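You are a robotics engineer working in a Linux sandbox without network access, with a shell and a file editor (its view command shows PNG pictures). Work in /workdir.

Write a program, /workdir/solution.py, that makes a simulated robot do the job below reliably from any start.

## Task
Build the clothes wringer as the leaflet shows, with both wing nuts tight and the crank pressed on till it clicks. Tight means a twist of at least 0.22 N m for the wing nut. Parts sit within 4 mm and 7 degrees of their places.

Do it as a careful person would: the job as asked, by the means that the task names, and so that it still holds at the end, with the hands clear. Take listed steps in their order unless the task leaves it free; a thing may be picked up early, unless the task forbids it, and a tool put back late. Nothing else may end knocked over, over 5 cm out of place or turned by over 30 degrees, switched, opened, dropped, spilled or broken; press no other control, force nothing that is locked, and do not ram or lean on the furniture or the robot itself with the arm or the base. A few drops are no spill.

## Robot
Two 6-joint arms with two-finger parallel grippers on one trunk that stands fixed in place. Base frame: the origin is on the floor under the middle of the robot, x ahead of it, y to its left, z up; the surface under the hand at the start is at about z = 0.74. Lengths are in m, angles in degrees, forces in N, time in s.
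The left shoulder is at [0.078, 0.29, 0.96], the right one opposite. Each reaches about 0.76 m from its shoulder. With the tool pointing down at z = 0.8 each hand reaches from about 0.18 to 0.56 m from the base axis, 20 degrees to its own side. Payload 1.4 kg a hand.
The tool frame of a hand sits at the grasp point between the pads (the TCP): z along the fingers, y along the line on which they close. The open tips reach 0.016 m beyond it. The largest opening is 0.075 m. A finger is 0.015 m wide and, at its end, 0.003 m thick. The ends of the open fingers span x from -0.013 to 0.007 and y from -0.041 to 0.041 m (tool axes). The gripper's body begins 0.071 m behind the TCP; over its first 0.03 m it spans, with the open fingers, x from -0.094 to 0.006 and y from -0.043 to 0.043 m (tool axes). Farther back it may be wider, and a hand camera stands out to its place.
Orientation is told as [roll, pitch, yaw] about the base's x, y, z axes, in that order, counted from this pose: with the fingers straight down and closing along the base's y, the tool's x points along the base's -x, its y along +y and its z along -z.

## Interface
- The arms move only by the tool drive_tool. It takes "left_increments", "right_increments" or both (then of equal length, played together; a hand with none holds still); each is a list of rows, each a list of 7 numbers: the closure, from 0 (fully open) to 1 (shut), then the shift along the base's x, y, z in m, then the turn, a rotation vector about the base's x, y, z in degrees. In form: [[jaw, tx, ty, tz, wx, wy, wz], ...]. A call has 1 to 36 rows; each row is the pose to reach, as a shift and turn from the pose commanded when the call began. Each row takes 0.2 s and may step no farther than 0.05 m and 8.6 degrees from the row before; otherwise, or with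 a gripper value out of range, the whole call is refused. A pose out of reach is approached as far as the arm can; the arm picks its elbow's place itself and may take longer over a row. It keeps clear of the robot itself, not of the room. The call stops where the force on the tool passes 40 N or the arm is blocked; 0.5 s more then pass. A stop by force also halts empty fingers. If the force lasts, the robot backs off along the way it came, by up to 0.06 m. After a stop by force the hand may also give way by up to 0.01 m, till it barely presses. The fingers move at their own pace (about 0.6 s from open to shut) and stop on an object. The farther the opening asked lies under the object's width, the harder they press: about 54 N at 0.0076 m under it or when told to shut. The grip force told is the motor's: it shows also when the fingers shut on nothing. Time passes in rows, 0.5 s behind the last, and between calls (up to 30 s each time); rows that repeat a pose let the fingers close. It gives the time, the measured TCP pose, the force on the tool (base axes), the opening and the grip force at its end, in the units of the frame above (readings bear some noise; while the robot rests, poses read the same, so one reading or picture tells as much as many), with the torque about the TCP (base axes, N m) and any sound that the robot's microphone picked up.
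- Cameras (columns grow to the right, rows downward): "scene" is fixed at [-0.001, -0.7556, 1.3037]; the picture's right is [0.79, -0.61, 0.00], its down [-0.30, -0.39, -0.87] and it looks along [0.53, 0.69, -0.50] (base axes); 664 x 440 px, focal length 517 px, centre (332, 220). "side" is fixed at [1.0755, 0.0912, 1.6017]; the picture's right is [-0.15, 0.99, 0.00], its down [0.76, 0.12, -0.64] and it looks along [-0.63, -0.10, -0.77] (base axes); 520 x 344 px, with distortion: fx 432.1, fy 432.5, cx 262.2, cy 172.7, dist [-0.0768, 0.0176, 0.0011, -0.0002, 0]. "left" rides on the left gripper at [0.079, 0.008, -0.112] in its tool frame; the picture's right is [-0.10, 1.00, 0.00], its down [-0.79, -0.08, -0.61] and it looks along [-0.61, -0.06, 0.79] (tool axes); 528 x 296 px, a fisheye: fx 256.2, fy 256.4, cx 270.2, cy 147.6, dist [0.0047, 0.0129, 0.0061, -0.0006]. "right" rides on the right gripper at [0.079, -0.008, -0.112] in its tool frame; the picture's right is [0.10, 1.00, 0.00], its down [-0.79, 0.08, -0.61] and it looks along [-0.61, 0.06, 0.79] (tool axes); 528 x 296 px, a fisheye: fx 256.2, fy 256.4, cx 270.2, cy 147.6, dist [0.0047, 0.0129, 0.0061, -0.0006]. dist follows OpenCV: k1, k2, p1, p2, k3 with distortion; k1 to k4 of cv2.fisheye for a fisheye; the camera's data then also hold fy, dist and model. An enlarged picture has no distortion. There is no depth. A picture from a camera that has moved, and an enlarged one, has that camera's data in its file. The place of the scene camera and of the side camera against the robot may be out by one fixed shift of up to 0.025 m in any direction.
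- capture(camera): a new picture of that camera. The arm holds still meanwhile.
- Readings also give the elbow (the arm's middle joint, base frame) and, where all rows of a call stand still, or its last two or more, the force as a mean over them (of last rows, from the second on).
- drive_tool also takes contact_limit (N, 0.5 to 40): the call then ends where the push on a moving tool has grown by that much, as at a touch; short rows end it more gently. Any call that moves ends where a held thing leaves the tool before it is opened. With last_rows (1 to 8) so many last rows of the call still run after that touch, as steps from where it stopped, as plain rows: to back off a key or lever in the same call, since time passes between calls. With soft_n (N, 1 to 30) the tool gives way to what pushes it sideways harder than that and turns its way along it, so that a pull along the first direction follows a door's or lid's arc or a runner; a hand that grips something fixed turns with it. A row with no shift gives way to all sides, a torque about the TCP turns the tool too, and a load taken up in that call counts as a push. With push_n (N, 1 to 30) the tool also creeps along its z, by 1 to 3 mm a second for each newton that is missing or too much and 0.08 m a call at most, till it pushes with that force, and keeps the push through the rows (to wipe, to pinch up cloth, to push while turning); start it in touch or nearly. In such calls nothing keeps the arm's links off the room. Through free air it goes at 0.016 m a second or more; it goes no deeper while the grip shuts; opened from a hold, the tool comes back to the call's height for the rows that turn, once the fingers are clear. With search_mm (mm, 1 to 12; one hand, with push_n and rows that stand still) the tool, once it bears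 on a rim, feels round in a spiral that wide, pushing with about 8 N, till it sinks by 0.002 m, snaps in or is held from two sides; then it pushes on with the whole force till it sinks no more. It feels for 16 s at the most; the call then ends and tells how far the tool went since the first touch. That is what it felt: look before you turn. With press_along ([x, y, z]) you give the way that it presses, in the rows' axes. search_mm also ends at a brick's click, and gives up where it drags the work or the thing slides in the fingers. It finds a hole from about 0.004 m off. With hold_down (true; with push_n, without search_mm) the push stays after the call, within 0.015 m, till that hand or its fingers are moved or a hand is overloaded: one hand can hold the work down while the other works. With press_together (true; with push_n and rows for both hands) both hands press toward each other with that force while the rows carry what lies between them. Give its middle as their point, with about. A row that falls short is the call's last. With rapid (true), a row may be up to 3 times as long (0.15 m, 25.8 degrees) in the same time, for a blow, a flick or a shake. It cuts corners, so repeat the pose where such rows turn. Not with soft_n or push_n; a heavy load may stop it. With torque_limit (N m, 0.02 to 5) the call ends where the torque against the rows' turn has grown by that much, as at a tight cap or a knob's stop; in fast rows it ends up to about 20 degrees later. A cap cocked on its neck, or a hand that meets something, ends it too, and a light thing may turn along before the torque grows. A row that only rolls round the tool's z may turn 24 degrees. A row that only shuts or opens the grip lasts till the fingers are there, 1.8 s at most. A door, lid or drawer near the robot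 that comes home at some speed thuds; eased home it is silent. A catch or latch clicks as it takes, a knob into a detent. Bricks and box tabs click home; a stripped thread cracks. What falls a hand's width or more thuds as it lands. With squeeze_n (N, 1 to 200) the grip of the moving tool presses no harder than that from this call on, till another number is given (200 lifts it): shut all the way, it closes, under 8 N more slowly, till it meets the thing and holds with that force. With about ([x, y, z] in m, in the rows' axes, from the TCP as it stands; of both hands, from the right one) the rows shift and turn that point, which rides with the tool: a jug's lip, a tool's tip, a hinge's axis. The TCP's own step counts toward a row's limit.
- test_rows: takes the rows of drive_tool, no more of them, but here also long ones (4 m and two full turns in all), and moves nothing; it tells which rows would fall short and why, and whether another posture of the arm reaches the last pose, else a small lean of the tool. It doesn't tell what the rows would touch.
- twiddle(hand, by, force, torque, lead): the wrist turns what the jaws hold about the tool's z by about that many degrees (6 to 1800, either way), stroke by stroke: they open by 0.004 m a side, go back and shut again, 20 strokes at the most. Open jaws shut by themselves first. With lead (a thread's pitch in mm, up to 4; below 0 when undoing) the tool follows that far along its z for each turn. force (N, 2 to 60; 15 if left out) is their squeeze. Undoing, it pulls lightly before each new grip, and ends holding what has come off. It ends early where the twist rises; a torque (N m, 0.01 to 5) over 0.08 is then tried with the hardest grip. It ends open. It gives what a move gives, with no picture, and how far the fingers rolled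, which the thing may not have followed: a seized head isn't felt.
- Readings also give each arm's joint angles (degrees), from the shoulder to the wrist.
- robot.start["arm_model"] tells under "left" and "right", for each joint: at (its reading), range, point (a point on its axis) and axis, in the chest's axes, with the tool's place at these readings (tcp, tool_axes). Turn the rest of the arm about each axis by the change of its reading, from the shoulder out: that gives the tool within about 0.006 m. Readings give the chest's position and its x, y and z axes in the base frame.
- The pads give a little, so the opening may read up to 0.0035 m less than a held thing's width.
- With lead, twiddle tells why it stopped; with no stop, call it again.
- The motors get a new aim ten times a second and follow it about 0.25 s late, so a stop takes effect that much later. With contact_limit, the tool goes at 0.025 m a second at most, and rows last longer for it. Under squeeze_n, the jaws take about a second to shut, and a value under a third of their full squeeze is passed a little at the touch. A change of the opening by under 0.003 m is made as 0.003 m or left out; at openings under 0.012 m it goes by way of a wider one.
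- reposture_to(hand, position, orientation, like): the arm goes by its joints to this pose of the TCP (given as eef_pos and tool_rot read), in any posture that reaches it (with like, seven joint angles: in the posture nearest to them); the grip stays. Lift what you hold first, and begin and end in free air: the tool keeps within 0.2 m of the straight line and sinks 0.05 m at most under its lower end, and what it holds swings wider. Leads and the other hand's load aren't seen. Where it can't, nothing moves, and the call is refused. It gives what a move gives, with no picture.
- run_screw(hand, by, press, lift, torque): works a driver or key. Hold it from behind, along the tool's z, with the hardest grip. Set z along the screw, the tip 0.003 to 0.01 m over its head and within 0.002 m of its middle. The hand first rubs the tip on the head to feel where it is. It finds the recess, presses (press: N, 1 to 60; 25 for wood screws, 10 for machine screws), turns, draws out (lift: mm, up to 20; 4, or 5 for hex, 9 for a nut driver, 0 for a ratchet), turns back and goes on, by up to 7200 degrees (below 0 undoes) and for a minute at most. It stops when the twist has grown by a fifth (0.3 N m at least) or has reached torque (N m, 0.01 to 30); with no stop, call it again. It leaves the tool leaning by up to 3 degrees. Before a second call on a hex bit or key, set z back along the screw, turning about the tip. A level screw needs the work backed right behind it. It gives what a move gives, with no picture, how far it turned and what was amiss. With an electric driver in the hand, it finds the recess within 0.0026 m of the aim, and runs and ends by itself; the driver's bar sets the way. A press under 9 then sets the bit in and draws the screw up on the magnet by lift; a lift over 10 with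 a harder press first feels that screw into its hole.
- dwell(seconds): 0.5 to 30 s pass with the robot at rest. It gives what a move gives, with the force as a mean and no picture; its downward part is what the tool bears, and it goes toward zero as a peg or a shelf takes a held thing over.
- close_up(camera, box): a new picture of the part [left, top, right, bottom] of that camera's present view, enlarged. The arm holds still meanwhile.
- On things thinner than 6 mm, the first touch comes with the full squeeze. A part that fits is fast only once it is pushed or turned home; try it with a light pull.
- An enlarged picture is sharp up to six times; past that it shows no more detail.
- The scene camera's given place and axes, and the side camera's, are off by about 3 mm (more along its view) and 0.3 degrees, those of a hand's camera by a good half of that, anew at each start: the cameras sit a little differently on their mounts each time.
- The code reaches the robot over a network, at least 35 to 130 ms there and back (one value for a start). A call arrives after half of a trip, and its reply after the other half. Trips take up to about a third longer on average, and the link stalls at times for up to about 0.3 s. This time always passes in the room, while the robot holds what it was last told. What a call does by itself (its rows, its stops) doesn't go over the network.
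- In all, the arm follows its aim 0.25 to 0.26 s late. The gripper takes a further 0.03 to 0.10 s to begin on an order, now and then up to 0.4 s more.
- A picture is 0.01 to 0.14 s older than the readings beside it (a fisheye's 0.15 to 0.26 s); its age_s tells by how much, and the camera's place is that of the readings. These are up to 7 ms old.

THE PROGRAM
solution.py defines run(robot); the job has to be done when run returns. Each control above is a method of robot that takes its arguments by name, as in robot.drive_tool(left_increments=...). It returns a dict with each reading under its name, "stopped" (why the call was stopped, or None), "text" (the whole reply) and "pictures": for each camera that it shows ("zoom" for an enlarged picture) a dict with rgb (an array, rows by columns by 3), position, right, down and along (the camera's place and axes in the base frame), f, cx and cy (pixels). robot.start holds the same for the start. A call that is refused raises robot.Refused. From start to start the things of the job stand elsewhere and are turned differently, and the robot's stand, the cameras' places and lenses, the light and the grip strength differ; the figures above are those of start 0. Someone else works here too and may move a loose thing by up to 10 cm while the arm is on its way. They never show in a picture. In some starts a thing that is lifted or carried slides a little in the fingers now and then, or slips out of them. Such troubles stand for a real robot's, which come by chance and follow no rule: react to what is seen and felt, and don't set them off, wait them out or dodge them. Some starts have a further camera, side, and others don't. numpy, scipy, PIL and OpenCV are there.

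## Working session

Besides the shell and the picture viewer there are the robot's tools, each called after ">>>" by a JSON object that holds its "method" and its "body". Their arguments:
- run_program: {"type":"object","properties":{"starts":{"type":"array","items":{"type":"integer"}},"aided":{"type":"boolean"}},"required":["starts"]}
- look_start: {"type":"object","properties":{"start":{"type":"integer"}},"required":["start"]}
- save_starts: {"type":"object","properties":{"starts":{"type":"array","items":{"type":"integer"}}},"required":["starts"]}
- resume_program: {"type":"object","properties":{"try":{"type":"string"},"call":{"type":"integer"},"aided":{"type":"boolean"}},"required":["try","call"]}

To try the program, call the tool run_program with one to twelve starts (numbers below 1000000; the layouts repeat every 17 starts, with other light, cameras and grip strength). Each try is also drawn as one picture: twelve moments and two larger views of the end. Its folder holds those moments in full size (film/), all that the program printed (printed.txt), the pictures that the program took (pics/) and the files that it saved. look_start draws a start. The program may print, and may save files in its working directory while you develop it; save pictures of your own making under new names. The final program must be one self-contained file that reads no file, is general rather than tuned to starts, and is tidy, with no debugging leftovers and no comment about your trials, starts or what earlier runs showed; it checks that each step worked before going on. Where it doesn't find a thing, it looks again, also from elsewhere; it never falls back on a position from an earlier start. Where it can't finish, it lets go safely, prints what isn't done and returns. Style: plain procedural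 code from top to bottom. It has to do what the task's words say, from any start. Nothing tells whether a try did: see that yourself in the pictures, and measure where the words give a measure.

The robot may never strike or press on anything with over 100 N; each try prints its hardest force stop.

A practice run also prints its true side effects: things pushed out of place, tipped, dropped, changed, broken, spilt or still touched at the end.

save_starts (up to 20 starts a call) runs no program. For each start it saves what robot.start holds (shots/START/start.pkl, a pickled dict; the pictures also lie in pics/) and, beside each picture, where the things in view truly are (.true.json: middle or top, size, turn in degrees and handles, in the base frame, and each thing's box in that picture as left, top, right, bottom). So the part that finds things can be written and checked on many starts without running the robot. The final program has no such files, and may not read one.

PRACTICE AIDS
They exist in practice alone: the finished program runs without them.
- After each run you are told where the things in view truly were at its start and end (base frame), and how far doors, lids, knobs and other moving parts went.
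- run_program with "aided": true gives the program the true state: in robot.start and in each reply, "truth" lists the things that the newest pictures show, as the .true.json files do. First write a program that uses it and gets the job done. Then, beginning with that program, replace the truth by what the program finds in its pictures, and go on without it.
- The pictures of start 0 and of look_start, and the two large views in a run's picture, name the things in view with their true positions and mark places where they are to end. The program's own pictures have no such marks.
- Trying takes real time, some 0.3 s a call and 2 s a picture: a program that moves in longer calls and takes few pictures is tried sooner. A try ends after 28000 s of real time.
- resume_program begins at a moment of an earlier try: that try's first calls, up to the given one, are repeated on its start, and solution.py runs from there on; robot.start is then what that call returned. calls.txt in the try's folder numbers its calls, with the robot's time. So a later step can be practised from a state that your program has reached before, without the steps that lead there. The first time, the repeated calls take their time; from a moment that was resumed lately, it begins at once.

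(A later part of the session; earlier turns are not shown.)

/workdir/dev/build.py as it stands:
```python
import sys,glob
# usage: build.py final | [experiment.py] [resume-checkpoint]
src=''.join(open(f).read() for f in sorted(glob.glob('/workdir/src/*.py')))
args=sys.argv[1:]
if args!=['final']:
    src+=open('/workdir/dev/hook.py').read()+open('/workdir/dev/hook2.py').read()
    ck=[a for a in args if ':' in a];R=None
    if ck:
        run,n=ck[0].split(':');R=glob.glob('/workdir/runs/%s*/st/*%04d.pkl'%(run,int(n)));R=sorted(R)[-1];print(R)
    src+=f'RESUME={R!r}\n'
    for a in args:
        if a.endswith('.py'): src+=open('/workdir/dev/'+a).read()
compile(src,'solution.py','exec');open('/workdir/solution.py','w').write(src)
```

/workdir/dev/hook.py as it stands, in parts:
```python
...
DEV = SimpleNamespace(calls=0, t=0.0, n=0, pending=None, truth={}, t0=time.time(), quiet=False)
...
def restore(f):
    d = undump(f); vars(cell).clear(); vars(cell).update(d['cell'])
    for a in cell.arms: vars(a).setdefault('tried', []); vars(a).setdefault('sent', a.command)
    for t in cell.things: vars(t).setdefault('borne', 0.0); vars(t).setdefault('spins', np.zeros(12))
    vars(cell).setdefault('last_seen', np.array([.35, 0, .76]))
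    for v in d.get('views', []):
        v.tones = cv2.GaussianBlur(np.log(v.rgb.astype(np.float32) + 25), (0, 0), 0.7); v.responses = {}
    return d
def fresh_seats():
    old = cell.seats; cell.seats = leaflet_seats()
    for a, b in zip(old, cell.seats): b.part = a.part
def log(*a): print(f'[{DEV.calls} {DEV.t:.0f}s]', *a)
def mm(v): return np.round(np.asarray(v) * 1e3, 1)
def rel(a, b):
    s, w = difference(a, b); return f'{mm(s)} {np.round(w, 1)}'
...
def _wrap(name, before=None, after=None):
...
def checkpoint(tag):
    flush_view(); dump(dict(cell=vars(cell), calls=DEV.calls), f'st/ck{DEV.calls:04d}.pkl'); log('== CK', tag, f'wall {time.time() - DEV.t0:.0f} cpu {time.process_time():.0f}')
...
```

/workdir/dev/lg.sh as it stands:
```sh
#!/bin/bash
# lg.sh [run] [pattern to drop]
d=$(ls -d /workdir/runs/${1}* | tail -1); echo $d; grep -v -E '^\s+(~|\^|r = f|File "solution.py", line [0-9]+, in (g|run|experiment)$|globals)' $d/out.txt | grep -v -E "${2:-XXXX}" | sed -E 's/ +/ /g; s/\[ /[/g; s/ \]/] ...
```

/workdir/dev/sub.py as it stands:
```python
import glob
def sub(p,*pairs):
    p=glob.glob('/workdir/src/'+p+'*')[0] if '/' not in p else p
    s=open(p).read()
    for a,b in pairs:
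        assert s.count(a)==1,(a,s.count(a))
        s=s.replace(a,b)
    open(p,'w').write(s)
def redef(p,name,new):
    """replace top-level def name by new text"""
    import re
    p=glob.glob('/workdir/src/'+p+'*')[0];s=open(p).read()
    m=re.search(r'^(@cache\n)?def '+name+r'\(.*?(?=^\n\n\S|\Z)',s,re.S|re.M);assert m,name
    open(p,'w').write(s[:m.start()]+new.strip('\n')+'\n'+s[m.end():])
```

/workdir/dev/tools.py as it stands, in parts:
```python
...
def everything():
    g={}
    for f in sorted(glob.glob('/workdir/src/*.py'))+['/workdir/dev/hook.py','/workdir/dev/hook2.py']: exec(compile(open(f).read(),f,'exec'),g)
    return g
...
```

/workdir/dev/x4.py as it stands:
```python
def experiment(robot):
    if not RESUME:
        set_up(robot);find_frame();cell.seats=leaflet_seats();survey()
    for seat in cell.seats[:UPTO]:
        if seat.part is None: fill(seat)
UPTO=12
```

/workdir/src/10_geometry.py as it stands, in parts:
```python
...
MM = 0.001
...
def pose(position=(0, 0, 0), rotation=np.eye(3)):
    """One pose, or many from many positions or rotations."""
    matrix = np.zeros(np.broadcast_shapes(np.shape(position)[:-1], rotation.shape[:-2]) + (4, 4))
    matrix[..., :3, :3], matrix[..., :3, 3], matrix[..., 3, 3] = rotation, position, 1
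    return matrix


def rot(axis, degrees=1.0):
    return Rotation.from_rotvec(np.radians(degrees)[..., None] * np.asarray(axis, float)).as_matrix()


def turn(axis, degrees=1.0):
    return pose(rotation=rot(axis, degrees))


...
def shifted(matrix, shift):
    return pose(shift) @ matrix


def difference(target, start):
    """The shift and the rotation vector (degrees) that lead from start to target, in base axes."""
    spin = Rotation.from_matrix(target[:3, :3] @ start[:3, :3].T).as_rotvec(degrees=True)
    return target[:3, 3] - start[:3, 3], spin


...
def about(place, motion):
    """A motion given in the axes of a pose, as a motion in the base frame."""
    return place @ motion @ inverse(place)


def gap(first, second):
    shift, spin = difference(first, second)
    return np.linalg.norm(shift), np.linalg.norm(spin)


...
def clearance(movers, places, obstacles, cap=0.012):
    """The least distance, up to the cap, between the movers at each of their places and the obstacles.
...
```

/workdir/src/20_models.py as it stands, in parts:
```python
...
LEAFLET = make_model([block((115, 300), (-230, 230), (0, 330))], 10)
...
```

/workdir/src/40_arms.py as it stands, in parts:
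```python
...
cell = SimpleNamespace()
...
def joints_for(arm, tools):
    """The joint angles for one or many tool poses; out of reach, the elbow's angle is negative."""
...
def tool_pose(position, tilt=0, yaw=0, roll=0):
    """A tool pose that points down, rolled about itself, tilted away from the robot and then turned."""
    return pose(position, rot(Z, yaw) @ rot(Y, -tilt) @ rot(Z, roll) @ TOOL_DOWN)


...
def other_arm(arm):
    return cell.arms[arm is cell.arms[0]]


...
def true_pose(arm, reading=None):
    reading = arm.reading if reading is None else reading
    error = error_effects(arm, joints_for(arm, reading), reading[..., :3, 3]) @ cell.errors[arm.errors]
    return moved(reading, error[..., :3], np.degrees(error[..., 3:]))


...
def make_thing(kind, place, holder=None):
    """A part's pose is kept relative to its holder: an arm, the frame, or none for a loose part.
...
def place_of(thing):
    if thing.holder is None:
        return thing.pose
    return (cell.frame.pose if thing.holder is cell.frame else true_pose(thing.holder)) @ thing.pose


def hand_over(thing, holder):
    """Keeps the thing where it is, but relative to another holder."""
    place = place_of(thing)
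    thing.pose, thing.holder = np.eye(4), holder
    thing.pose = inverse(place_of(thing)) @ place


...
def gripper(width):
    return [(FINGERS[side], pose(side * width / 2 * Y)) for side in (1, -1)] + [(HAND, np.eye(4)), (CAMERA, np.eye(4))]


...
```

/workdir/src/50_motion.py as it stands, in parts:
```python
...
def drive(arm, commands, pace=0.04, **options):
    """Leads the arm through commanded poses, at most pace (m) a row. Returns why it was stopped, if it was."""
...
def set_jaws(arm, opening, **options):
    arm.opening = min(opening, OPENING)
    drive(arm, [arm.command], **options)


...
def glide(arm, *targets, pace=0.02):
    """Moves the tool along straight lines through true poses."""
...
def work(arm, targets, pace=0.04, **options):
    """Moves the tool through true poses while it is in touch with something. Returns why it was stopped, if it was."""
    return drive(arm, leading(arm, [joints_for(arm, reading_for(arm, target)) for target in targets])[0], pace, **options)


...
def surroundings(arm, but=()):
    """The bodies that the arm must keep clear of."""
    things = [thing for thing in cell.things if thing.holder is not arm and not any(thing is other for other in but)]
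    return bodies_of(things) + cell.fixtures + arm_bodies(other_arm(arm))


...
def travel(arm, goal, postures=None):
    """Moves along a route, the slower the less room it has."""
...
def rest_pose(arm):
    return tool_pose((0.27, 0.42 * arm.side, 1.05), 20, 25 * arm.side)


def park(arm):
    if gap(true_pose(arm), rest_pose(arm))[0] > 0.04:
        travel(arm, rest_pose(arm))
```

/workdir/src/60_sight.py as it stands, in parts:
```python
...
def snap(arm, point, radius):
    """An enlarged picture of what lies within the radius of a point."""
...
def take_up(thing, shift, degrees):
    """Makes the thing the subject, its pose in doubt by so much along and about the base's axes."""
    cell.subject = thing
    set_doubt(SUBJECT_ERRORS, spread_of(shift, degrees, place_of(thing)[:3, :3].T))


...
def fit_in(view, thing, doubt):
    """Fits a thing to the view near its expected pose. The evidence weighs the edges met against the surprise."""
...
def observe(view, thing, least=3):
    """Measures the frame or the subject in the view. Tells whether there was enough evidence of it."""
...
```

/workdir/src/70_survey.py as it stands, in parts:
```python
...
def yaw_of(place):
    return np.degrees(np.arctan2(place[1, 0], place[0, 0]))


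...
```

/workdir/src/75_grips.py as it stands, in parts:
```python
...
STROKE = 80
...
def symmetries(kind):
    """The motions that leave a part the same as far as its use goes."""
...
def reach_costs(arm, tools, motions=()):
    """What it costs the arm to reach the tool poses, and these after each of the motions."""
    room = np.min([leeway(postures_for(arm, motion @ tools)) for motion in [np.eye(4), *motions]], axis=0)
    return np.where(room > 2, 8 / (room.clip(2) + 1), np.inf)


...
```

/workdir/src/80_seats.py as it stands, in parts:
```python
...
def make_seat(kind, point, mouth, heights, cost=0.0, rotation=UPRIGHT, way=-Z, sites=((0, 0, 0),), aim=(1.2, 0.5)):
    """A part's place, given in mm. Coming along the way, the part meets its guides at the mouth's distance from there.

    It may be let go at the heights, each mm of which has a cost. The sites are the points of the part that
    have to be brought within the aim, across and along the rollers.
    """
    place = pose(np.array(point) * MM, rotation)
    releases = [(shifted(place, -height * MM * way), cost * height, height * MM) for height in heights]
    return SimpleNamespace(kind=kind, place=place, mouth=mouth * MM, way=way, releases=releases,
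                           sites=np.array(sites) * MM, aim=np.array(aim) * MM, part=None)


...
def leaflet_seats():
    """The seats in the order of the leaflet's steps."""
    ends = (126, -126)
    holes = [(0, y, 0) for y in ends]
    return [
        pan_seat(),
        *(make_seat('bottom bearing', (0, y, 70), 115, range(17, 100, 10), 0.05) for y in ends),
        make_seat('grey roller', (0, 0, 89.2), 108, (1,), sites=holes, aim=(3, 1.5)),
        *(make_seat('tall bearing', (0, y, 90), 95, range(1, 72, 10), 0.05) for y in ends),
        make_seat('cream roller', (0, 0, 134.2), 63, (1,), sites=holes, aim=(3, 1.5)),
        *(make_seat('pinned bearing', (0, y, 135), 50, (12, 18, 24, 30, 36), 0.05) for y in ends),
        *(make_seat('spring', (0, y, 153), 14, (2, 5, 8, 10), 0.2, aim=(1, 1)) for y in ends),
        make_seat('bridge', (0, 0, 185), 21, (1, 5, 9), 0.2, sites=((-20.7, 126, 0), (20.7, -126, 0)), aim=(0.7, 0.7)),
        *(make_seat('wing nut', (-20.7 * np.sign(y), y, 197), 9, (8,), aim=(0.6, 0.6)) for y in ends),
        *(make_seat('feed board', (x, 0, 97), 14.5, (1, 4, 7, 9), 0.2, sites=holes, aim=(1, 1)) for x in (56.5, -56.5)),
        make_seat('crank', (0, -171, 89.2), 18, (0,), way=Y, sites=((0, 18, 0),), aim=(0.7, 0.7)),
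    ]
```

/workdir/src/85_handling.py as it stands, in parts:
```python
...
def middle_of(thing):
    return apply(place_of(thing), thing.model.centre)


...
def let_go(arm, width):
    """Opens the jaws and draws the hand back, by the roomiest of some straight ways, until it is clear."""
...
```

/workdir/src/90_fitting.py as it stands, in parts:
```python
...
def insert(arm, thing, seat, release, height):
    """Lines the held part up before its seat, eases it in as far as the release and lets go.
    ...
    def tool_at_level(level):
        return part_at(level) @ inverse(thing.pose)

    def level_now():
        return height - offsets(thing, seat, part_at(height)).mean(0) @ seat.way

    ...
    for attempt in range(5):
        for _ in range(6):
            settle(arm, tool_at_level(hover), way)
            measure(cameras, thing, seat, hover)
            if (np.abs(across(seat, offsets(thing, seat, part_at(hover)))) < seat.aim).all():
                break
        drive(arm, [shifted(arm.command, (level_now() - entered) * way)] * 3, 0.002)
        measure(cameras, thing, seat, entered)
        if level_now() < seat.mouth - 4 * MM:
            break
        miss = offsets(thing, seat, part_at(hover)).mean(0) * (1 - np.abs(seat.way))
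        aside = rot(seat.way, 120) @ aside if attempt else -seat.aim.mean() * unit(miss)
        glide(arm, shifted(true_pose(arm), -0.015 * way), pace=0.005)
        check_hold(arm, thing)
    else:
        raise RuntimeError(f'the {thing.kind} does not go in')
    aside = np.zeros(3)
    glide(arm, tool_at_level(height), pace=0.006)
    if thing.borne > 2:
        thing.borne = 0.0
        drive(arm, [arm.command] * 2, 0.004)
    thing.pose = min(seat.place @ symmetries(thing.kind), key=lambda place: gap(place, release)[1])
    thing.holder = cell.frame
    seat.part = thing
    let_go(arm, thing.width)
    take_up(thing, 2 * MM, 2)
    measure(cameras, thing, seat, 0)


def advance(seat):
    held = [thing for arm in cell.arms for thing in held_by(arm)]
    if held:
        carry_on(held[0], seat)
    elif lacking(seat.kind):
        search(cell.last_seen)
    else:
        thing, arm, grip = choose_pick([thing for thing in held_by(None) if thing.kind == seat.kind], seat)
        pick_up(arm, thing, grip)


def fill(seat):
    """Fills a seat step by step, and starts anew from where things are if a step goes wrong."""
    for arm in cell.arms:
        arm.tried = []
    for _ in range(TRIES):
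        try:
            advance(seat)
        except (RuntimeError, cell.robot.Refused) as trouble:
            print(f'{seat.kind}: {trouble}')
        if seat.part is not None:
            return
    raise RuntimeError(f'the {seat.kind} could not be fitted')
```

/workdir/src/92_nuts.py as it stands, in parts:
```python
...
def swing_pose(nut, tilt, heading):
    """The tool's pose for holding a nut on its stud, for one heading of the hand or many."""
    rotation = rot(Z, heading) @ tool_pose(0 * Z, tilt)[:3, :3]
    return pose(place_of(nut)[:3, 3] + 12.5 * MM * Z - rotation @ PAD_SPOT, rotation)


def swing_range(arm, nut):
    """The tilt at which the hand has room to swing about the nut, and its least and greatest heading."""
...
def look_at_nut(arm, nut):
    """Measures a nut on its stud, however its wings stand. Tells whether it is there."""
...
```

```bash
cd /workdir; cat > dev/x6.py <<'E'
def experiment(robot):
    seat=cell.seats[12];arm=cell.arms[0];nut=cell.subject;seat.part=None
    tilt,low,high=swing_range(arm,nut);log(tilt,low,high)
    def heading(): return low+difference(true_pose(arm),swing_pose(nut,tilt,low))[1][2]
    e=heading()
    for k in range(1,14):
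        work(arm,[swing_pose(nut,tilt,e-6*k)]*3);log(k*6,'turned',round(e-heading(),1),mm(arm.width),arm.force,arm.torque,DEV.reply['text'][DEV.reply['text'].find('chest axes')+66:])
        if k%3==0: log(look_at_nut(arm,nut));log(round(yaw_of(place_of(nut)),1),round(yaw_of(cell.frame.pose),1),mm(nut.pose[:3,3]))
    checkpoint('over')
E
python3 dev/build.py x6.py 031:667
```

```text
/workdir/runs/031_start0/st/ck0667.pkl
```

>>> {"method": "resume_program", "body": {"try": "031_start0", "call": 667}}

```text
start 0: the program ran to its end; ended at 1250 s after 17 calls; force stops 0; side effects: wr nut1 is still touched; picture: runs/032_start0/film.png
truly, at the start (base frame, m): wringer frame middle [0.555, 0.01, 0.843], turned -90.0 degrees; drip pan middle [0.555, -0.227, 0.759], turned 0.0 degrees; bottom bearing middle [0.428, 0.01, 0.758], turned 2.0 degrees; tall bearing middle [0.423, 0.156, 0.77], turned -90.0 degrees; pinned bearing middle [0.423, 0.098, 0.764], turned -90.0 degrees; coil spring middle [0.357, 0.084, 0.763], turned -55.0 degrees; feed board middle [0.495, 0.385, 0.761], turned 0.0 degrees; bottom bearing middle [0.334, 0.04, 0.758], turned -77.0 degrees; tall bearing middle [0.401, -0.138, 0.77], turned -56.0 degrees; pinned bearing middle [0.423, -0.078, 0.764], turned -90.0 degrees; coil spring middle [0.321, -0.039, 0.755], turned 87.0 degrees; feed board middle [0.495, -0.418, 0.761], turned 0.0 degrees; grey roller middle [0.493, 0.226, 0.77], turned -90.0 degrees; cream roller middle [0.495, 0.306, 0.77], turned -90.0 degrees; red bridge middle [0.537, -0.35, 0.762], turned -1.0 degrees; wing nut middle [0.36, 0.151, 0.756], turned -177.0 degrees
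truly, at the end (base frame, m): wringer frame middle [0.546, 0.034, 0.843], turned -87.0 degrees; drip pan middle [0.545, 0.034, 0.764], turned 93.0 degrees; bottom bearing middle [0.54, 0.159, 0.82], turned 93.0 degrees; tall bearing middle [0.539, 0.159, 0.853], turned -87.0 degrees; pinned bearing middle [0.54, 0.159, 0.891], turned -87.0 degrees; coil spring middle [0.54, 0.16, 0.909], turned 24.0 degrees; feed board middle [0.495, 0.385, 0.761], turned 0.0 degrees; bottom bearing middle [0.552, -0.09, 0.82], turned -87.0 degrees; tall bearing middle [0.552, -0.091, 0.853], turned -87.0 degrees; pinned bearing middle [0.552, -0.091, 0.891], turned -87.0 degrees; coil spring middle [0.552, -0.091, 0.909], turned -17.0 degrees; feed board middle [0.495, -0.418, 0.761], turned 0.0 degrees; grey roller middle [0.546, 0.022, 0.83], turned -177.0 degrees; cream roller middle [0.545, 0.037, 0.875], turned -177.0 degrees; red bridge middle [0.546, 0.034, 0.931], turned 93.0 degrees; wing nut middle [0.363, 0.151, 0.755], turned -177.0 degrees
```

```bash
cd /workdir; dev/lg.sh "" " fit | M "
```

```text
/workdir/runs/032_start0
[667 0s] 30 -69.5 45
[668 1229s] 6 turned 2.8 35.0 [2.8 -1.1 0.] [-0.06 0.15 0.43] 
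[669 1230s] 12 turned 10.1 34.7 [1.1 -2. 0.5] [0.07 -0.02 0.29] 
[670 1231s] 18 turned 16.7 34.1 [3.8 -1.3 -0.5] [0.01 0. 0.19] .0]]
[671 1231s] True
[671 1231s] 90.0 3.5 [-20.9 125.9 198.2]
[672 1234s] 24 turned 23.7 32.9 [3. -0.8 0.5] [-0.04 -0.03 -0.05] 
[673 1235s] 30 turned 31.4 31.0 [3.2 1. 0.5] [-0.09 0.02 -0.39] 
[674 1236s] 36 turned 35.3 13.3 [-3.9 0.4 0.2] [0.04 -0.07 0.07] 
[675 1236s] True
[675 1236s] 128.1 3.5 [-20.9 126.1 197.8]
[676 1239s] 42 turned 40.5 13.3 [-4.1 -0.8 0.2] [-0.02 -0.03 0.12] 
[677 1241s] 48 turned 46.7 13.3 [-4.6 0.3 0.] [-0.03 -0.02 0.12] 
[678 1242s] 54 turned 52.4 13.3 [-4.6 0.2 0.1] [0.06 -0.07 0.13] 
[679 1242s] True
[679 1242s] 110.9 3.4 [-20.6 126.2 197.8]
[680 1245s] 60 turned 57.9 13.3 [-4.2 0.4 -0.2] [0.04 -0.02 0.2] 
[681 1246s] 66 turned 64.3 2.8 [-5.1 0.5 0.4] [0.06 -0.09 0.06] .0]]
[682 1247s] 72 turned 70.4 2.8 [-3.7 1. -0.9] [0.09 -0.02 0.17] 
[683 1247s] True
[683 1247s] 109.8 3.4 [-20.5 126.1 197.9]
[684 1250s] 78 turned 76.1 2.8 [-5.4 -0.2 -0.5] [0.04 -0.12 0.27] 
[684 1250s] == CK over wall 143 cpu 7
[684 1250s] END wall 143 cpu 7
```

```bash
cd /workdir
python3 - <<'E'
import sys;sys.path.insert(0,'dev')
from sub import *
open('src/88_nuts.py','w').write('''

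# ---------------------------------------------------------------- turning the wing nuts
# The studs are out of reach for an upright hand, so a nearly level hand swings about them in quarter turns.
# It holds the nut by the wings' ends and along the wings by turns.

PITCH = MM
TIGHT = 0.37
SWING_OPENING = 0.052


def swing_pose(nut, heading):
    """The tool's pose for holding a nut on its stud, for one heading of the hand or many."""
    return pose(place_of(nut)[:3, 3], rot(Z, heading)) @ tool_pose((2 * MM, 0, 14.5 * MM), 70)


def heading_of(arm):
    along = true_pose(arm)[:3, 2]
    return np.degrees(np.arctan2(along[1], along[0]))


def swing_end(arm, nut):
    """The heading at which the strokes end, so that they lie in the middle of the hand's room."""
    headings = np.arange(-120, 121, 5)
    tools = swing_pose(nut, headings)
    free = reach_costs(arm, tools, [pose(0.03 * Z)]) < 1.5
    free &= clearance(gripper(SWING_OPENING)[2:], tools, surroundings(arm), 0.02) > 0.012
    if free.sum() < 20:
        raise RuntimeError('there is no room to turn the wing nut')
    return max(headings[free].min(), headings[free].mean() - 50)


def swing(arm, nut, heading, **options):
    start = heading_of(arm)
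    return work(arm, swing_pose(nut, np.linspace(start, heading, int(abs(heading - start) / 7.2) + 2))[1:], **options)


def look_at_nut(arm, nut):
    """Measures a nut on its stud, however its wings stand. Tells whether it is there."""
    def evidence(yaw):
        nut.pose = expected @ turn(Z, yaw)
        take_up(nut, 0.4 * MM, (0.5, 0.5, 10))
        return fit_in(view, nut, cell.doubt).evidence

    view, expected = snap(arm, middle_of(nut), 0.045), nut.pose
    observe(view, cell.frame, 6)
    evidence(max(range(-90, 90, 30), key=evidence))
    return observe(view, nut, 0)


def stroke(arm, nut, end):
    """Grips the nut and turns it toward a heading, in small steps once it bears. Tells whether it got tight."""
    set_jaws(arm, 0)
    start, width, bearing = heading_of(arm), arm.width, False
    for _ in range(25):
        if bearing:
            stopped = swing(arm, nut, heading_of(arm) - 7)
        else:
            stopped = swing(arm, nut, end, torque_limit=0.25)
        twist = arm.torque[2] * (not stopped)
        bearing = stopped or twist > 0.15
        if twist > TIGHT or heading_of(arm) < end + 4 or arm.width < width - 1.2 * MM:
            break
    turned_by = heading_of(arm) - start
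    nut.pose = shifted(nut.pose @ turn(Z, turned_by), turned_by / 360 * PITCH * Z)
    set_jaws(arm, SWING_OPENING)
    return twist > TIGHT


def tighten(seat):
    def next_heading():
        return end + 15 + (yaw_of(place_of(nut)) + 3 - end - 15) % 90

    nut, arm = seat.part, cell.arms[int(seat.place[1, 3] < 0)]
    park(other_arm(arm))
    set_jaws(arm, SWING_OPENING)
    end = swing_end(arm, nut)
    travel(arm, shifted(swing_pose(nut, next_heading()), 0.02 * Z))
    look_at_nut(arm, nut)
    glide(arm, swing_pose(nut, next_heading()), pace=0.007)
    for _ in range(45):
        seen = look_at_nut(arm, nut)
        if abs(next_heading() - heading_of(arm)) > 3:
            swing(arm, nut, next_heading())
        if not seen or stroke(arm, nut, end):
            break
        swing(arm, nut, next_heading())
    else:
        seen = False
    seat.done = seen and look_at_nut(arm, nut) and nut.pose[2, 3] < seat.place[2, 3] + 2 * MM
    let_go(arm, SWING_OPENING)
    if not seat.done:
        raise RuntimeError('the wing nut is not tight')


def start_thread(arm, seat, tool):
    """Gives the held nut its first quarter turn. Tells whether it then withstands a light pull."""
    work(arm, [about(cell.frame.pose @ seat.place, turn(Z, -angle)) @ tool for angle in np.linspace(0, STROKE, 13)[1:]])
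    height = arm.reading[2, 3]
    drive(arm, [shifted(arm.command, 0.01 * Z)] * 2, 0.004)
    caught = arm.reading[2, 3] < height + 3 * MM
    if caught:
        drive(arm, [shifted(arm.command, -0.008 * Z)], 0.004)
    return caught
''')
import os;os.remove('src/92_nuts.py')
sub('80',("aim=np.array(aim) * MM, part=None)","aim=np.array(aim) * MM, part=None, done=False)"),
("y, 197), 9, (8,), aim=(0.6, 0.6))","y, 198), 8, (3.5,), aim=(0.7, 0.7))"))
sub('90',("""        if level_now() < seat.mouth - 4 * MM:
            break
""","""        if start_thread(arm, seat, tool_at_level(height)) if thing.kind == 'wing nut' else level_now() < seat.mouth - 4 * MM:
            break
"""),
("""    glide(arm, tool_at_level(height), pace=0.006)
    if thing.borne > 2:
        thing.borne = 0.0
        drive(arm, [arm.command] * 2, 0.004)
    thing.pose = min(seat.place @ symmetries(thing.kind), key=lambda place: gap(place, release)[1])
    thing.holder = cell.frame
""","""    if height < entered:
        glide(arm, tool_at_level(height), pace=0.006)
    if thing.borne > 2:
        thing.borne = 0.0
        drive(arm, [arm.command] * 2, 0.004)
    hand_over(thing, cell.frame)
    if thing.kind != 'wing nut':
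        thing.pose = min(seat.place @ symmetries(thing.kind), key=lambda place: gap(place, release)[1])
"""),
("""    if held:
        carry_on""","""    if seat.part is not None:
        tighten(seat) if seat.kind == 'wing nut' else setattr(seat, 'done', True)
    elif held:
        carry_on"""),
("        if seat.part is not None:\n            return","        if seat.done:\n            return"))
sub('dev/hook.py',("b.part = a.part","b.part = a.part; b.done = getattr(a, 'done', a.part is not None)"))
s=open('dev/hook2.py').read()
s+='''    _wrap('swing',None,lambda r,arm,nut,h,**k:arm.opening==0 and log('  swing',round(h),round(heading_of(arm),1),mm(arm.width),arm.force,arm.torque))
    _wrap('stroke',lambda arm,nut,end:log(' STROKE',mm(nut.pose[:3,3]),round(yaw_of(place_of(nut))),rel(true_pose(arm),swing_pose(nut,heading_of(arm))),round(heading_of(arm))))
    _wrap('start_thread',None,lambda r,arm,*a:log(' caught',r,arm.force,arm.torque))
'''
open('dev/hook2.py','w').write(s)
E
cat > dev/t19.py <<'E'
import sys;sys.path.insert(0,'/workdir/dev')
from tools import *
g=everything();globals().update(g)
restore('/workdir/runs/024_start0/st/ck0467.pkl');g['fresh_seats']()
cell.things=[t for t in cell.things if t is cell.frame or t.holder is cell.frame]
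for c in [(.555,.01),(.605,.06),(.555,-.09),(.455,.01),(.505,-.09),(.605,-.04),(.555,.11),(.455,.11),(.455,-.04)]:
  cell.frame.pose=pose((*c,.74));cell.fixtures[1]=(LEAFLET,cell.frame.pose)
  for k in (12,13):
    arm=cell.arms[k-12];nut=make_thing('wing nut',cell.seats[k].place,cell.frame)
    o=other_arm(arm);o.reading=rest_pose(o);o.joints=joints_for(o,o.reading)
    H=np.arange(-120,121,5);tools=swing_pose(nut,H)
    a=reach_costs(arm,tools,[pose(.03*Z)])<1.5;b=clearance(gripper(SWING_OPENING)[2:],tools,surroundings(arm),.02)>.012
    print(c,arm.name[0],H[a].min(),H[a].max(),''.join('.rc#'[x+2*y] for x,y in zip(a,b)),swing_end(arm,nut))
E
python3 dev/t19.py
```

```text
(0.555, 0.01) l -90 50 cccccc#############################cccc.......... -70.0
(0.555, 0.01) r -45 85 ..............c###########################ccccc.. -30.0
(0.605, 0.06) l -80 55 cccccccc############################ccc.......... -62.5
(0.605, 0.06) r -30 75 ..............cccc######################ccccccc.. -27.5
(0.555, -0.09) l -95 35 ccccc###########################ccccccc.......... -80.0
(0.555, -0.09) r -60 80 ............rr###########################cccccc.. -35.0
(0.455, 0.01) l -95 50 ccccc##############################cccc.......... -72.5
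(0.455, 0.01) r -50 95 ..............##############################ccc.. -27.5
(0.505, -0.09) l -105 40 ccc##############################cccccc.......... -82.5
(0.505, -0.09) r -60 80 ............rr###########################cccccc.. -35.0
(0.605, -0.04) l -85 40 ccccccc##########################cccccc.......... -72.5
(0.605, -0.04) r -45 75 ..............c#########################ccccccc.. -35.0
(0.555, 0.11) l -80 65 cccccccc##############################c.......... -57.5
(0.555, 0.11) r -30 90 ..............cccc#########################cccc.. -20.0
(0.455, 0.11) l -80 65 cccccccc##############################c.......... -57.5
(0.455, 0.11) r -35 105 ..............ccc#############################c.. -15.0
(0.455, -0.04) l -100 45 cccc##############################ccccc.......... -77.5
(0.455, -0.04) r -55 90 .............r#############################cccc.. -30.0
```

```bash
cd /workdir; sed -i 's/^UPTO=.*/UPTO=14/' dev/x4.py; python3 dev/build.py x4.py 024:467
```

```text
/workdir/runs/024_start0/st/ck0467.pkl
```

>>> {"method": "resume_program", "body": {"try": "024_start0", "call": 467}}

```text
start 0: the program ran to its end; ended at 1421 s after 342 calls; force stops 0; side effects: none; picture: runs/033_start0/film.png
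truly, at the start (base frame, m): wringer frame middle [0.555, 0.01, 0.843], turned -90.0 degrees; drip pan middle [0.555, -0.227, 0.759], turned 0.0 degrees; bottom bearing middle [0.428, 0.01, 0.758], turned 2.0 degrees; tall bearing middle [0.423, 0.156, 0.77], turned -90.0 degrees; pinned bearing middle [0.423, 0.098, 0.764], turned -90.0 degrees; coil spring middle [0.357, 0.084, 0.763], turned -55.0 degrees; feed board middle [0.495, 0.385, 0.761], turned 0.0 degrees; bottom bearing middle [0.334, 0.04, 0.758], turned -77.0 degrees; tall bearing middle [0.401, -0.138, 0.77], turned -56.0 degrees; pinned bearing middle [0.423, -0.078, 0.764], turned -90.0 degrees; coil spring middle [0.321, -0.039, 0.755], turned 87.0 degrees; feed board middle [0.495, -0.418, 0.761], turned 0.0 degrees; grey roller middle [0.493, 0.226, 0.77], turned -90.0 degrees; cream roller middle [0.495, 0.306, 0.77], turned -90.0 degrees; red bridge middle [0.537, -0.35, 0.762], turned -1.0 degrees; wing nut middle [0.36, 0.151, 0.756], turned -177.0 degrees
truly, at the end (base frame, m): wringer frame middle [0.567, 0.043, 0.843], turned -96.0 degrees; drip pan middle [0.566, 0.044, 0.764], turned 84.0 degrees; tall bearing middle [0.579, 0.168, 0.853], turned -96.0 degrees; pinned bearing middle [0.58, 0.168, 0.891], turned -96.0 degrees; coil spring middle [0.58, 0.169, 0.909], turned 15.0 degrees; feed board middle [0.495, 0.389, 0.761], turned 0.0 degrees; bottom bearing middle [0.554, -0.081, 0.82], turned -96.0 degrees; tall bearing middle [0.554, -0.081, 0.853], turned -96.0 degrees; pinned bearing middle [0.554, -0.081, 0.891], turned -96.0 degrees; coil spring middle [0.554, -0.081, 0.909], turned -26.0 degrees; feed board middle [0.495, -0.418, 0.761], turned 0.0 degrees; grey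 roller middle [0.565, 0.032, 0.83], turned 174.0 degrees; cream roller middle [0.566, 0.046, 0.875], turned 174.0 degrees; red bridge middle [0.567, 0.044, 0.931], turned 84.0 degrees; wing nut middle [0.574, -0.083, 0.947], turned 65.0 degrees; wing nut middle [0.559, 0.17, 0.947], turned -109.0 degrees
```

```bash
cd /workdir; dev/lg.sh "" " fit " | cut -c1-150
```

```text
/workdir/runs/033_start0
[468 760s] TAKE l wing nut [-202.2 -122.9 16.8] w36 tilt50 yaw1 [0. 1.8 17.8]
[476 774s] took 34.7 [0. -0. 0.4] [-0.3 0. 0.]
[478 776s] INSERT l wing nut [-20.7 126. 198.] h4 tilt50 yaw3
[481 780s] M l L26 [-24.4 124.9 222.1] [0.2 1. 0.1] v [1.7] F [-2. 1. -1.]
[483 786s] M r UNSEEN L26 [-23.6 125.1 222.2] [0.2 0.9 0.2] v [1.7] F [-2. 1. -0.]
[484 786s] M r L26 [-23.7 125.1 222.4] [0.2 1. 0.3] v [0.8] F [-2. 1. -0.]
[485 789s] settle l [-0.2 -0.4 2.] [0.1 -0.5 -0.1]
[487 789s] M rl L12 [-20.7 125.6 212.1] [0. -0.5 -0.1] v [0.7] F [0. -1. 1.]
[490 792s] M rl L4 [-19.8 125.7 205.2] [-0.1 -0.5 -0.2] v [0.7] F [-2. -0. 4.]
[492 797s] caught False [-3.5 -0.5 -0.7] [0. -0.02 -0.01]
[495 803s] settle l [-0.3 -0.9 -0.7] [0.2 0.1 -0.1]
[497 803s] M rl L12 [-22.4 124.9 209.4] [0.1 0.1 -0.] v [0.8] F [0. 0. 1.]
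[498 806s] settle l [0.1 0. 0.4] [0.1 -0. 0.2]
[500 806s] M rl L12 [-21.3 125.9 210.6] [0.1 -0.1 0.2] v [0.7] F [-0. 0. 1.]
[503 809s] M rl L4 [-20.6 125.7 204.1] [-0.1 -0.1 -0.1] v [0.6] F [-2. -0. 4.]
[506 815s] caught True [1.1 -1.6 1.9] [0.01 0.08 0.05]
[510 818s] M rl L0 [-20.4 126. 203.6] [-0.2 0.2 0.] v [1.1] F 
[510 818s] ended at [-20.4 126. 203.6] [-0.2 0.23 10.01]
[516 834s] STROKE [-20.3 125.9 202.8] 13 [0.2 -0.2 -0.2] [-0.2 0.3 0.] 17
[518 840s] swing -68 -67.0 14.3 [-3.9 -2.2 -0.3] [-0.04 0. 0.05]
[521 844s] STROKE [-20.3 126.1 202.4] -69 [0.3 1.7 -0.7] [0. -0.3 0.] 23
[523 850s] swing -68 -67.3 35.0 [-3.3 -2.2 0.] [-0.11 0.22 0.08]
[526 855s] STROKE [-20.2 126. 202.] -161 [-0. 3.3 -0.1] [0.1 -0.3 0.] 24
[528 861s] swing -68 -67.1 14.3 [-2. -2.3 -1.2] [-0.11 0.15 0.1]
[531 865s] STROKE [-20.3 126.1 201.7] 108 [0.9 2.5 0.4] [0. -0.1 0.] 22
[533 872s] swing -68 -67.4 35.0 [-1.4 -2.3 -0.2] [-0.16 0.16 -0.01]
[536 876s] STROKE [-20.3 126.1 201.5] 18 [1.2 3. -0.2] [-0.1 -0.2 0.1] 23
[538 882s] swing -68 -67.4 14.3 [-2.4 -1.7 -0.5] [-0.09 0.08 0.08]
[541 887s] STROKE [-20.3 126. 201.3] -73 [0.6 3.4 -0.9] [0. -0.2 0.] 22
[543 893s] swing -68 -66.9 34.7 [-2.5 -1.6 -1.2] [-0.07 0.22 0.09]
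[546 897s] STROKE [-20.3 126. 201.1] -162 [0.9 2.6 0.3] [0.2 -0.4 -0.] 22
[548 903s] swing -68 -67.2 14.3 [-3.3 -1.4 0.4] [-0.06 0.1 0.07]
[551 908s] STROKE [-20.3 126.2 200.8] 109 [0.7 1.9 -1.] [0.2 -0.2 -0.] 22
[553 914s] swing -68 -67.2 35.0 [-1.4 -2.3 -2.2] [-0.1 0.16 0.09]
[556 918s] STROKE [-20.2 125.9 200.4] 19 [1. 3.5 1.2] [0.2 -0.1 -0.1] 23
[558 924s] swing -68 -67.2 14.3 [-3.2 -1.7 0.5] [0.01 0.11 0.1]
[561 929s] STROKE [-20.1 126.1 200.2] -71 [0.6 1.3 -0.8] [0.1 -0.1 -0.] 22
[563 935s] swing -68 -67.3 35.0 [-3.4 -1.1 -0.1] [-0.05 0.05 0.02]
[566 939s] STROKE [-20.1 126.1 200.1] -161 [1.5 2.6 -0.5] [-0. -0.2 0.] 23
[568 945s] swing -68 -67.3 14.3 [-1.6 -2.4 -0.8] [-0.05 0.14 0.05]
[571 949s] STROKE [-20.1 126.2 199.8] 107 [0.6 3.1 0.1] [0. -0.2 0.] 22
[573 955s] swing -68 -67.4 35.0 [-1.1 -2.4 -0.7] [-0.06 0.15 0.03]
[576 960s] STROKE [-20. 126. 199.4] 18 [1.5 3.5 -0.2] [0.1 -0.1 -0.] 22
[578 966s] swing -68 -67.4 14.3 [-2.3 -2.2 -1.4] [-0.04 0.09 0.1]
[582 972s] STROKE [-20.1 126. 199.3] -75 [-1.2 -1.5 -2.1] [0.3 0.3 -0.1] 17
[584 976s] swing -68 -67.5 35.0 [-4.6 -1.7 0.] [0.07 -0.07 0.06]
[587 981s] STROKE [-20. 126. 199.1] -159 [0.3 2. -1.3] [0.1 -0.2 0.] 22
[589 986s] swing -68 -67.3 14.3 [-2.8 -1.5 -0.4] [0. 0.09 0.09]
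[592 991s] STROKE [-20. 126.2 198.8] 113 [2.1 2.6 -0.2] [-0.1 0.1 0.] 25
[594 997s] swing -68 -67.2 34.4 [1.8 -1.8 -1.7] [-0.12 0.28 0.02]
[597 1002s] STROKE [-20. 126.2 198.6] 19 [1.4 3.1 -0.7] [-0. -0.4 0.1] 25
[599 1008s] swing -68 -67.1 14.3 [-4.1 -1.1 -0.3] [0. 0.06 0.07]
[602 1012s] STROKE [-20. 126.1 198.3] -72 [1.3 2.1 -0.3] [0.2 -0.3 -0.] 20
[604 1018s] swing -68 -67.3 35.0 [-1.7 -2.6 -0.8] [-0.14 0.15 0.05]
[607 1023s] STROKE [-20. 126. 198.2] -161 [1.4 2.9 -0.3] [0.2 -0.4 -0.] 23
[609 1029s] swing -68 -67.1 14.3 [-1.6 -3. 0.5] [-0.13 0.13 0.06]
[612 1034s] STROKE [-20. 126.1 197.9] 107 [0.9 2.8 0.3] [0.2 -0.1 -0.1] 22
[614 1039s] swing -68 -67.2 34.7 [-2.3 -1.7 0.3] [-0.12 0.13 0.02]
[617 1044s] STROKE [-20. 126. 197.7] 17 [0.7 2.4 -0.] [0. -0.4 0.] 22
[619 1049s] swing -68 -67.3 14.3 [-4. -3. 0.3] [0.01 -0.04 0.09]
[622 1054s] STROKE [-19.9 126.1 197.4] -72 [1.2 2.6 0.4] [0. -0.4 0.] 21
[624 1060s] swing -68 -67.4 34.7 [-2.6 -1. -0.2] [-0.1 0.09 0.07]
[627 1064s] STROKE [-19.9 126. 197.1] -161 [0.9 3.7 -1.] [0. -0.3 0.] 23
[629 1070s] swing -68 -66.9 14.3 [-3.2 -0.3 -0.5] [-0.08 0.1 0.1]
[632 1075s] STROKE [-19.9 126.2 196.8] 110 [0.7 3.1 -0.3] [-0. -0.1 0.] 23
[634 1080s] STOPPED stopped in row 5 (left hand): the torque grew by the amount asked; the commanded pose is now the measured one
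[634 1080s] swing -68 -1.6 35.0 [1.7 0.1 -1.8] [0.04 -0.1 -0.06]
[635 1081s] swing -9 -7.3 34.7 [3.9 -4. 0.4] [0.11 0.03 0.42]
[639 1086s] == CK wing nut wall 486 cpu 41
[639 1086s] TAKE l wing nut [-182.4 128.8 14.7] w36 tilt10 yaw-82 [0. 4. 16.2]
[648 1101s] took 35.0 [0. 4.8 -0.6] [0.3 0. 0.]
[650 1103s] INSERT l wing nut [20.7 -126. 198.] h4 tilt78 yaw3
[654 1110s] M l L26 [15.1 -129.1 230.4] [-0.2 -1.1 0.5] v [1.6] F [0. 0. 1.]
[658 1121s] M r UNSEEN L26 [14.9 -129.3 227.6] [0. -0.9 0.5] v [1.6] F [0. -0. 0.]
[659 1121s] M r L26 [17. -129.3 227.4] [-0.2 -0.7 0.8] v [0.8] F [0. -0. 0.]
[660 1125s] settle l [-2.7 -0.4 -1.7] [0.1 0.2 0.1]
[662 1125s] M rl L12 [19. -126.5 207.5] [0.1 0.1 0.2] v [0.7] F [0. -0. 2.]
[663 1128s] settle l [-1. 0.4 0.2] [0. -0.1 0.1]
[665 1128s] M rl L12 [19.8 -125.5 210.8] [-0. 0. 0.2] v [0.6] F [-1. 1. 1.]
[666 1131s] settle l [-0. -0.1 0.1] [-0.2 0. 0.2]
[668 1131s] M rl L12 [20.8 -125.9 210.2] [-0.2 0.1 0.2] v [0.6] F [0. -0. 2.]
[671 1134s] M rl L4 [21.5 -126.3 204.1] [-0.6 -0. 0.] v [0.6] F [-2. 0. 3.]
[674 1141s] caught True [-9.2 1.6 1.2] [-0.31 -0.17 1.84]
[678 1145s] M rl L0 [22.2 -119.6 203.5] [0.3 0.7 4.] v [1.7] F 
[678 1145s] ended at [22.2 -119.6 203.5] [0.36 0.68 14.05]
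[686 1163s] STROKE [22.4 -119.6 203.2] 18 [1.2 0.6 1.8] [0.2 0.4 -0.1] 21
[688 1168s] swing -28 -27.4 14.3 [-3.9 -3.7 -0.4] [-0.1 -0.01 0.1]
[691 1173s] STROKE [20.2 -129.1 202.2] -32 [-1.7 3.2 1.5] [0.4 -0.5 0.1] 63
[693 1180s] swing -28 -27.2 35.0 [0.7 0. 1.4] [-0.26 0.16 0.07]
[696 1184s] STROKE [19.8 -129.1 202.9] -120 [-0.2 2.4 1.1] [0.2 -0.6 0.1] 61
[698 1190s] swing -28 -26.7 14.3 [-2.3 -4.8 -0.8] [-0.14 0.05 0.11]
[701 1195s] STROKE [19.7 -129.3 202.9] 150 [-2.1 1.6 0.7] [0.2 -0.2 0.] 65
[703 1201s] swing -28 -26.8 35.0 [-1.7 -2.2 0.2] [-0.28 0.14 0.08]
[706 1206s] STROKE [19.7 -129.2 202.7] 60 [-0.9 2.2 1.5] [0.4 -0.3 0.] 61
[708 1212s] swing -28 -27.1 14.3 [-3.5 -3.4 0.5] [-0.06 -0.02 0.1]
[711 1216s] STROKE [19.8 -129.3 202.4] -30 [-1.5 2.7 1.4] [0.3 -0.4 0.1] 65
[713 1222s] swing -28 -26.8 35.0 [-0.8 -3.1 0.1] [-0.23 0.12 0.06]
[716 1227s] STROKE [19.8 -129.2 202.3] -120 [-1.6 2.8 1.7] [0.2 -0.6 0.2] 62
[718 1233s] swing -28 -26.9 14.3 [-2.6 -3.7 -0.1] [-0.11 -0.02 0.12]
[721 1237s] STROKE [19.7 -129.3 202.2] 149 [-1. 3.3 2.5] [0.3 -0.6 0.1] 65
[723 1243s] swing -28 -26.8 35.0 [-2.2 -4.1 0.6] [-0.19 0.02 0.1]
[726 1248s] STROKE [19.7 -129.2 201.8] 59 [-1.7 1.9 1.3] [0.2 -0.5 0.1] 61
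[728 1254s] swing -28 -26.7 14.3 [-1.8 -3.2 0.5] [-0.09 0.08 0.08]
[731 1258s] STROKE [19.8 -129.4 201.6] -30 [-2.7 3.5 1.4] [0.4 -0.3 0.1] 66
[733 1264s] swing -28 -27.0 35.0 [-3. -4.1 0.3] [-0.18 0.07 0.11]
[736 1269s] STROKE [19.7 -129.3 201.3] -121 [-0.5 2. 1.5] [0.3 -0.7 0.2] 61
[738 1275s] swing -28 -27.0 14.3 [-4.1 -3.4 0.] [-0.08 -0.04 0.13]
[741 1280s] STROKE [19.9 -129.4 201.2] 150 [-1.3 3.2 1.5] [0.3 -0.6 0.2] 65
[743 1286s] swing -28 -27.0 35.0 [-1.4 -3.5 -0.3] [-0.2 0.05 0.08]
[746 1290s] STROKE [19.8 -129.2 200.7] 59 [-1.2 3.1 1.1] [0.3 -0.5 0.1] 61
[748 1296s] swing -28 -27.3 14.3 [-2. -2.9 -1.2] [-0.15 0.13 0.1]
[751 1301s] STROKE [19.8 -129.3 200.6] -30 [-0.1 2.8 1.8] [0.4 -0.3 0.] 64
[753 1307s] swing -28 -27.2 35.0 [-0.5 -3.2 0.4] [-0.18 0.07 0.07]
[756 1311s] STROKE [19.8 -129.2 200.2] -120 [-0.6 2.3 1.7] [0.3 -0.6 0.2] 61
[758 1317s] swing -28 -27.1 14.3 [-1.2 -3.3 -0.6] [-0.15 0.06 0.06]
[761 1322s] STROKE [19.9 -129.2 199.9] 149 [-1.1 3.2 1.3] [0.3 -0.4 0.1] 65
[763 1328s] swing -28 -26.8 35.0 [0.7 -2.3 0.2] [-0.24 0.08 0.09]
[766 1332s] STROKE [19.8 -129.1 199.7] 60 [-1.7 3.1 0.7] [0.2 -0.6 0.2] 61
[768 1338s] swing -28 -26.8 14.3 [-3.5 -3. -0.1] [-0.09 0. 0.1]
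[771 1343s] STROKE [20. -129.2 199.6] -30 [-1.1 2. 0.4] [0.3 -0.4 0.1] 65
[773 1349s] swing -28 -26.7 35.0 [-4.2 -4. -0.1] [-0.06 0.12 0.05]
[776 1354s] STROKE [19.9 -129.1 199.3] -120 [-0.7 3. 1.2] [0.2 -0.4 0.1] 62
[778 1360s] swing -28 -27.1 14.3 [-0.9 -3.1 -0.2] [-0.08 -0.03 0.13]
[781 1364s] STROKE [19.8 -129.2 199.2] 149 [-2.7 3.2 0.7] [0. -0.5 0.2] 64
[783 1371s] swing -28 -26.9 35.0 [-3. -2.4 -1.1] [-0.18 0.03 0.09]
[786 1375s] STROKE [19.7 -129.1 198.9] 58 [-0.9 3.1 1.9] [0.4 -0.4 0.1] 61
[788 1381s] swing -28 -27.3 14.3 [-2.3 -2.8 0.4] [-0.04 -0.05 0.09]
[791 1386s] STROKE [20. -129.1 198.7] -32 [-1.1 1.9 2.6] [0.3 -0.8 0.2] 62
[793 1392s] swing -28 -27.0 34.7 [-2.9 -3.3 0.4] [-0.23 0.11 0.08]
[796 1397s] STROKE [19.9 -128.9 198.2] -121 [-1.4 2.4 2.2] [0.1 -0.7 0.2] 62
[798 1403s] swing -28 -27.4 14.3 [-3.1 -3.1 -0.2] [-0.08 -0.02 0.12]
[801 1407s] STROKE [20.3 -129.2 197.9] 147 [-0.6 2.5 2.8] [0.1 -0.6 0.2] 63
[803 1414s] STOPPED stopped in row 13 (right hand): the torque grew by the amount asked; the commanded pose is now the measured one
[803 1414s] swing -28 -14.0 35.0 [-1. 1.2 2.2] [-0.08 0.01 -0.09]
[804 1415s] swing -21 -19.4 35.0 [-0.7 -2. 0.4] [-0.17 0.06 0.23]
[805 1416s] swing -26 -24.7 35.0 [-4.1 -5.2 -0.3] [0.08 -0.06 0.48]
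[809 1421s] == CK wing nut wall 1054 cpu 84
[809 1421s] END wall 1054 cpu 84
```

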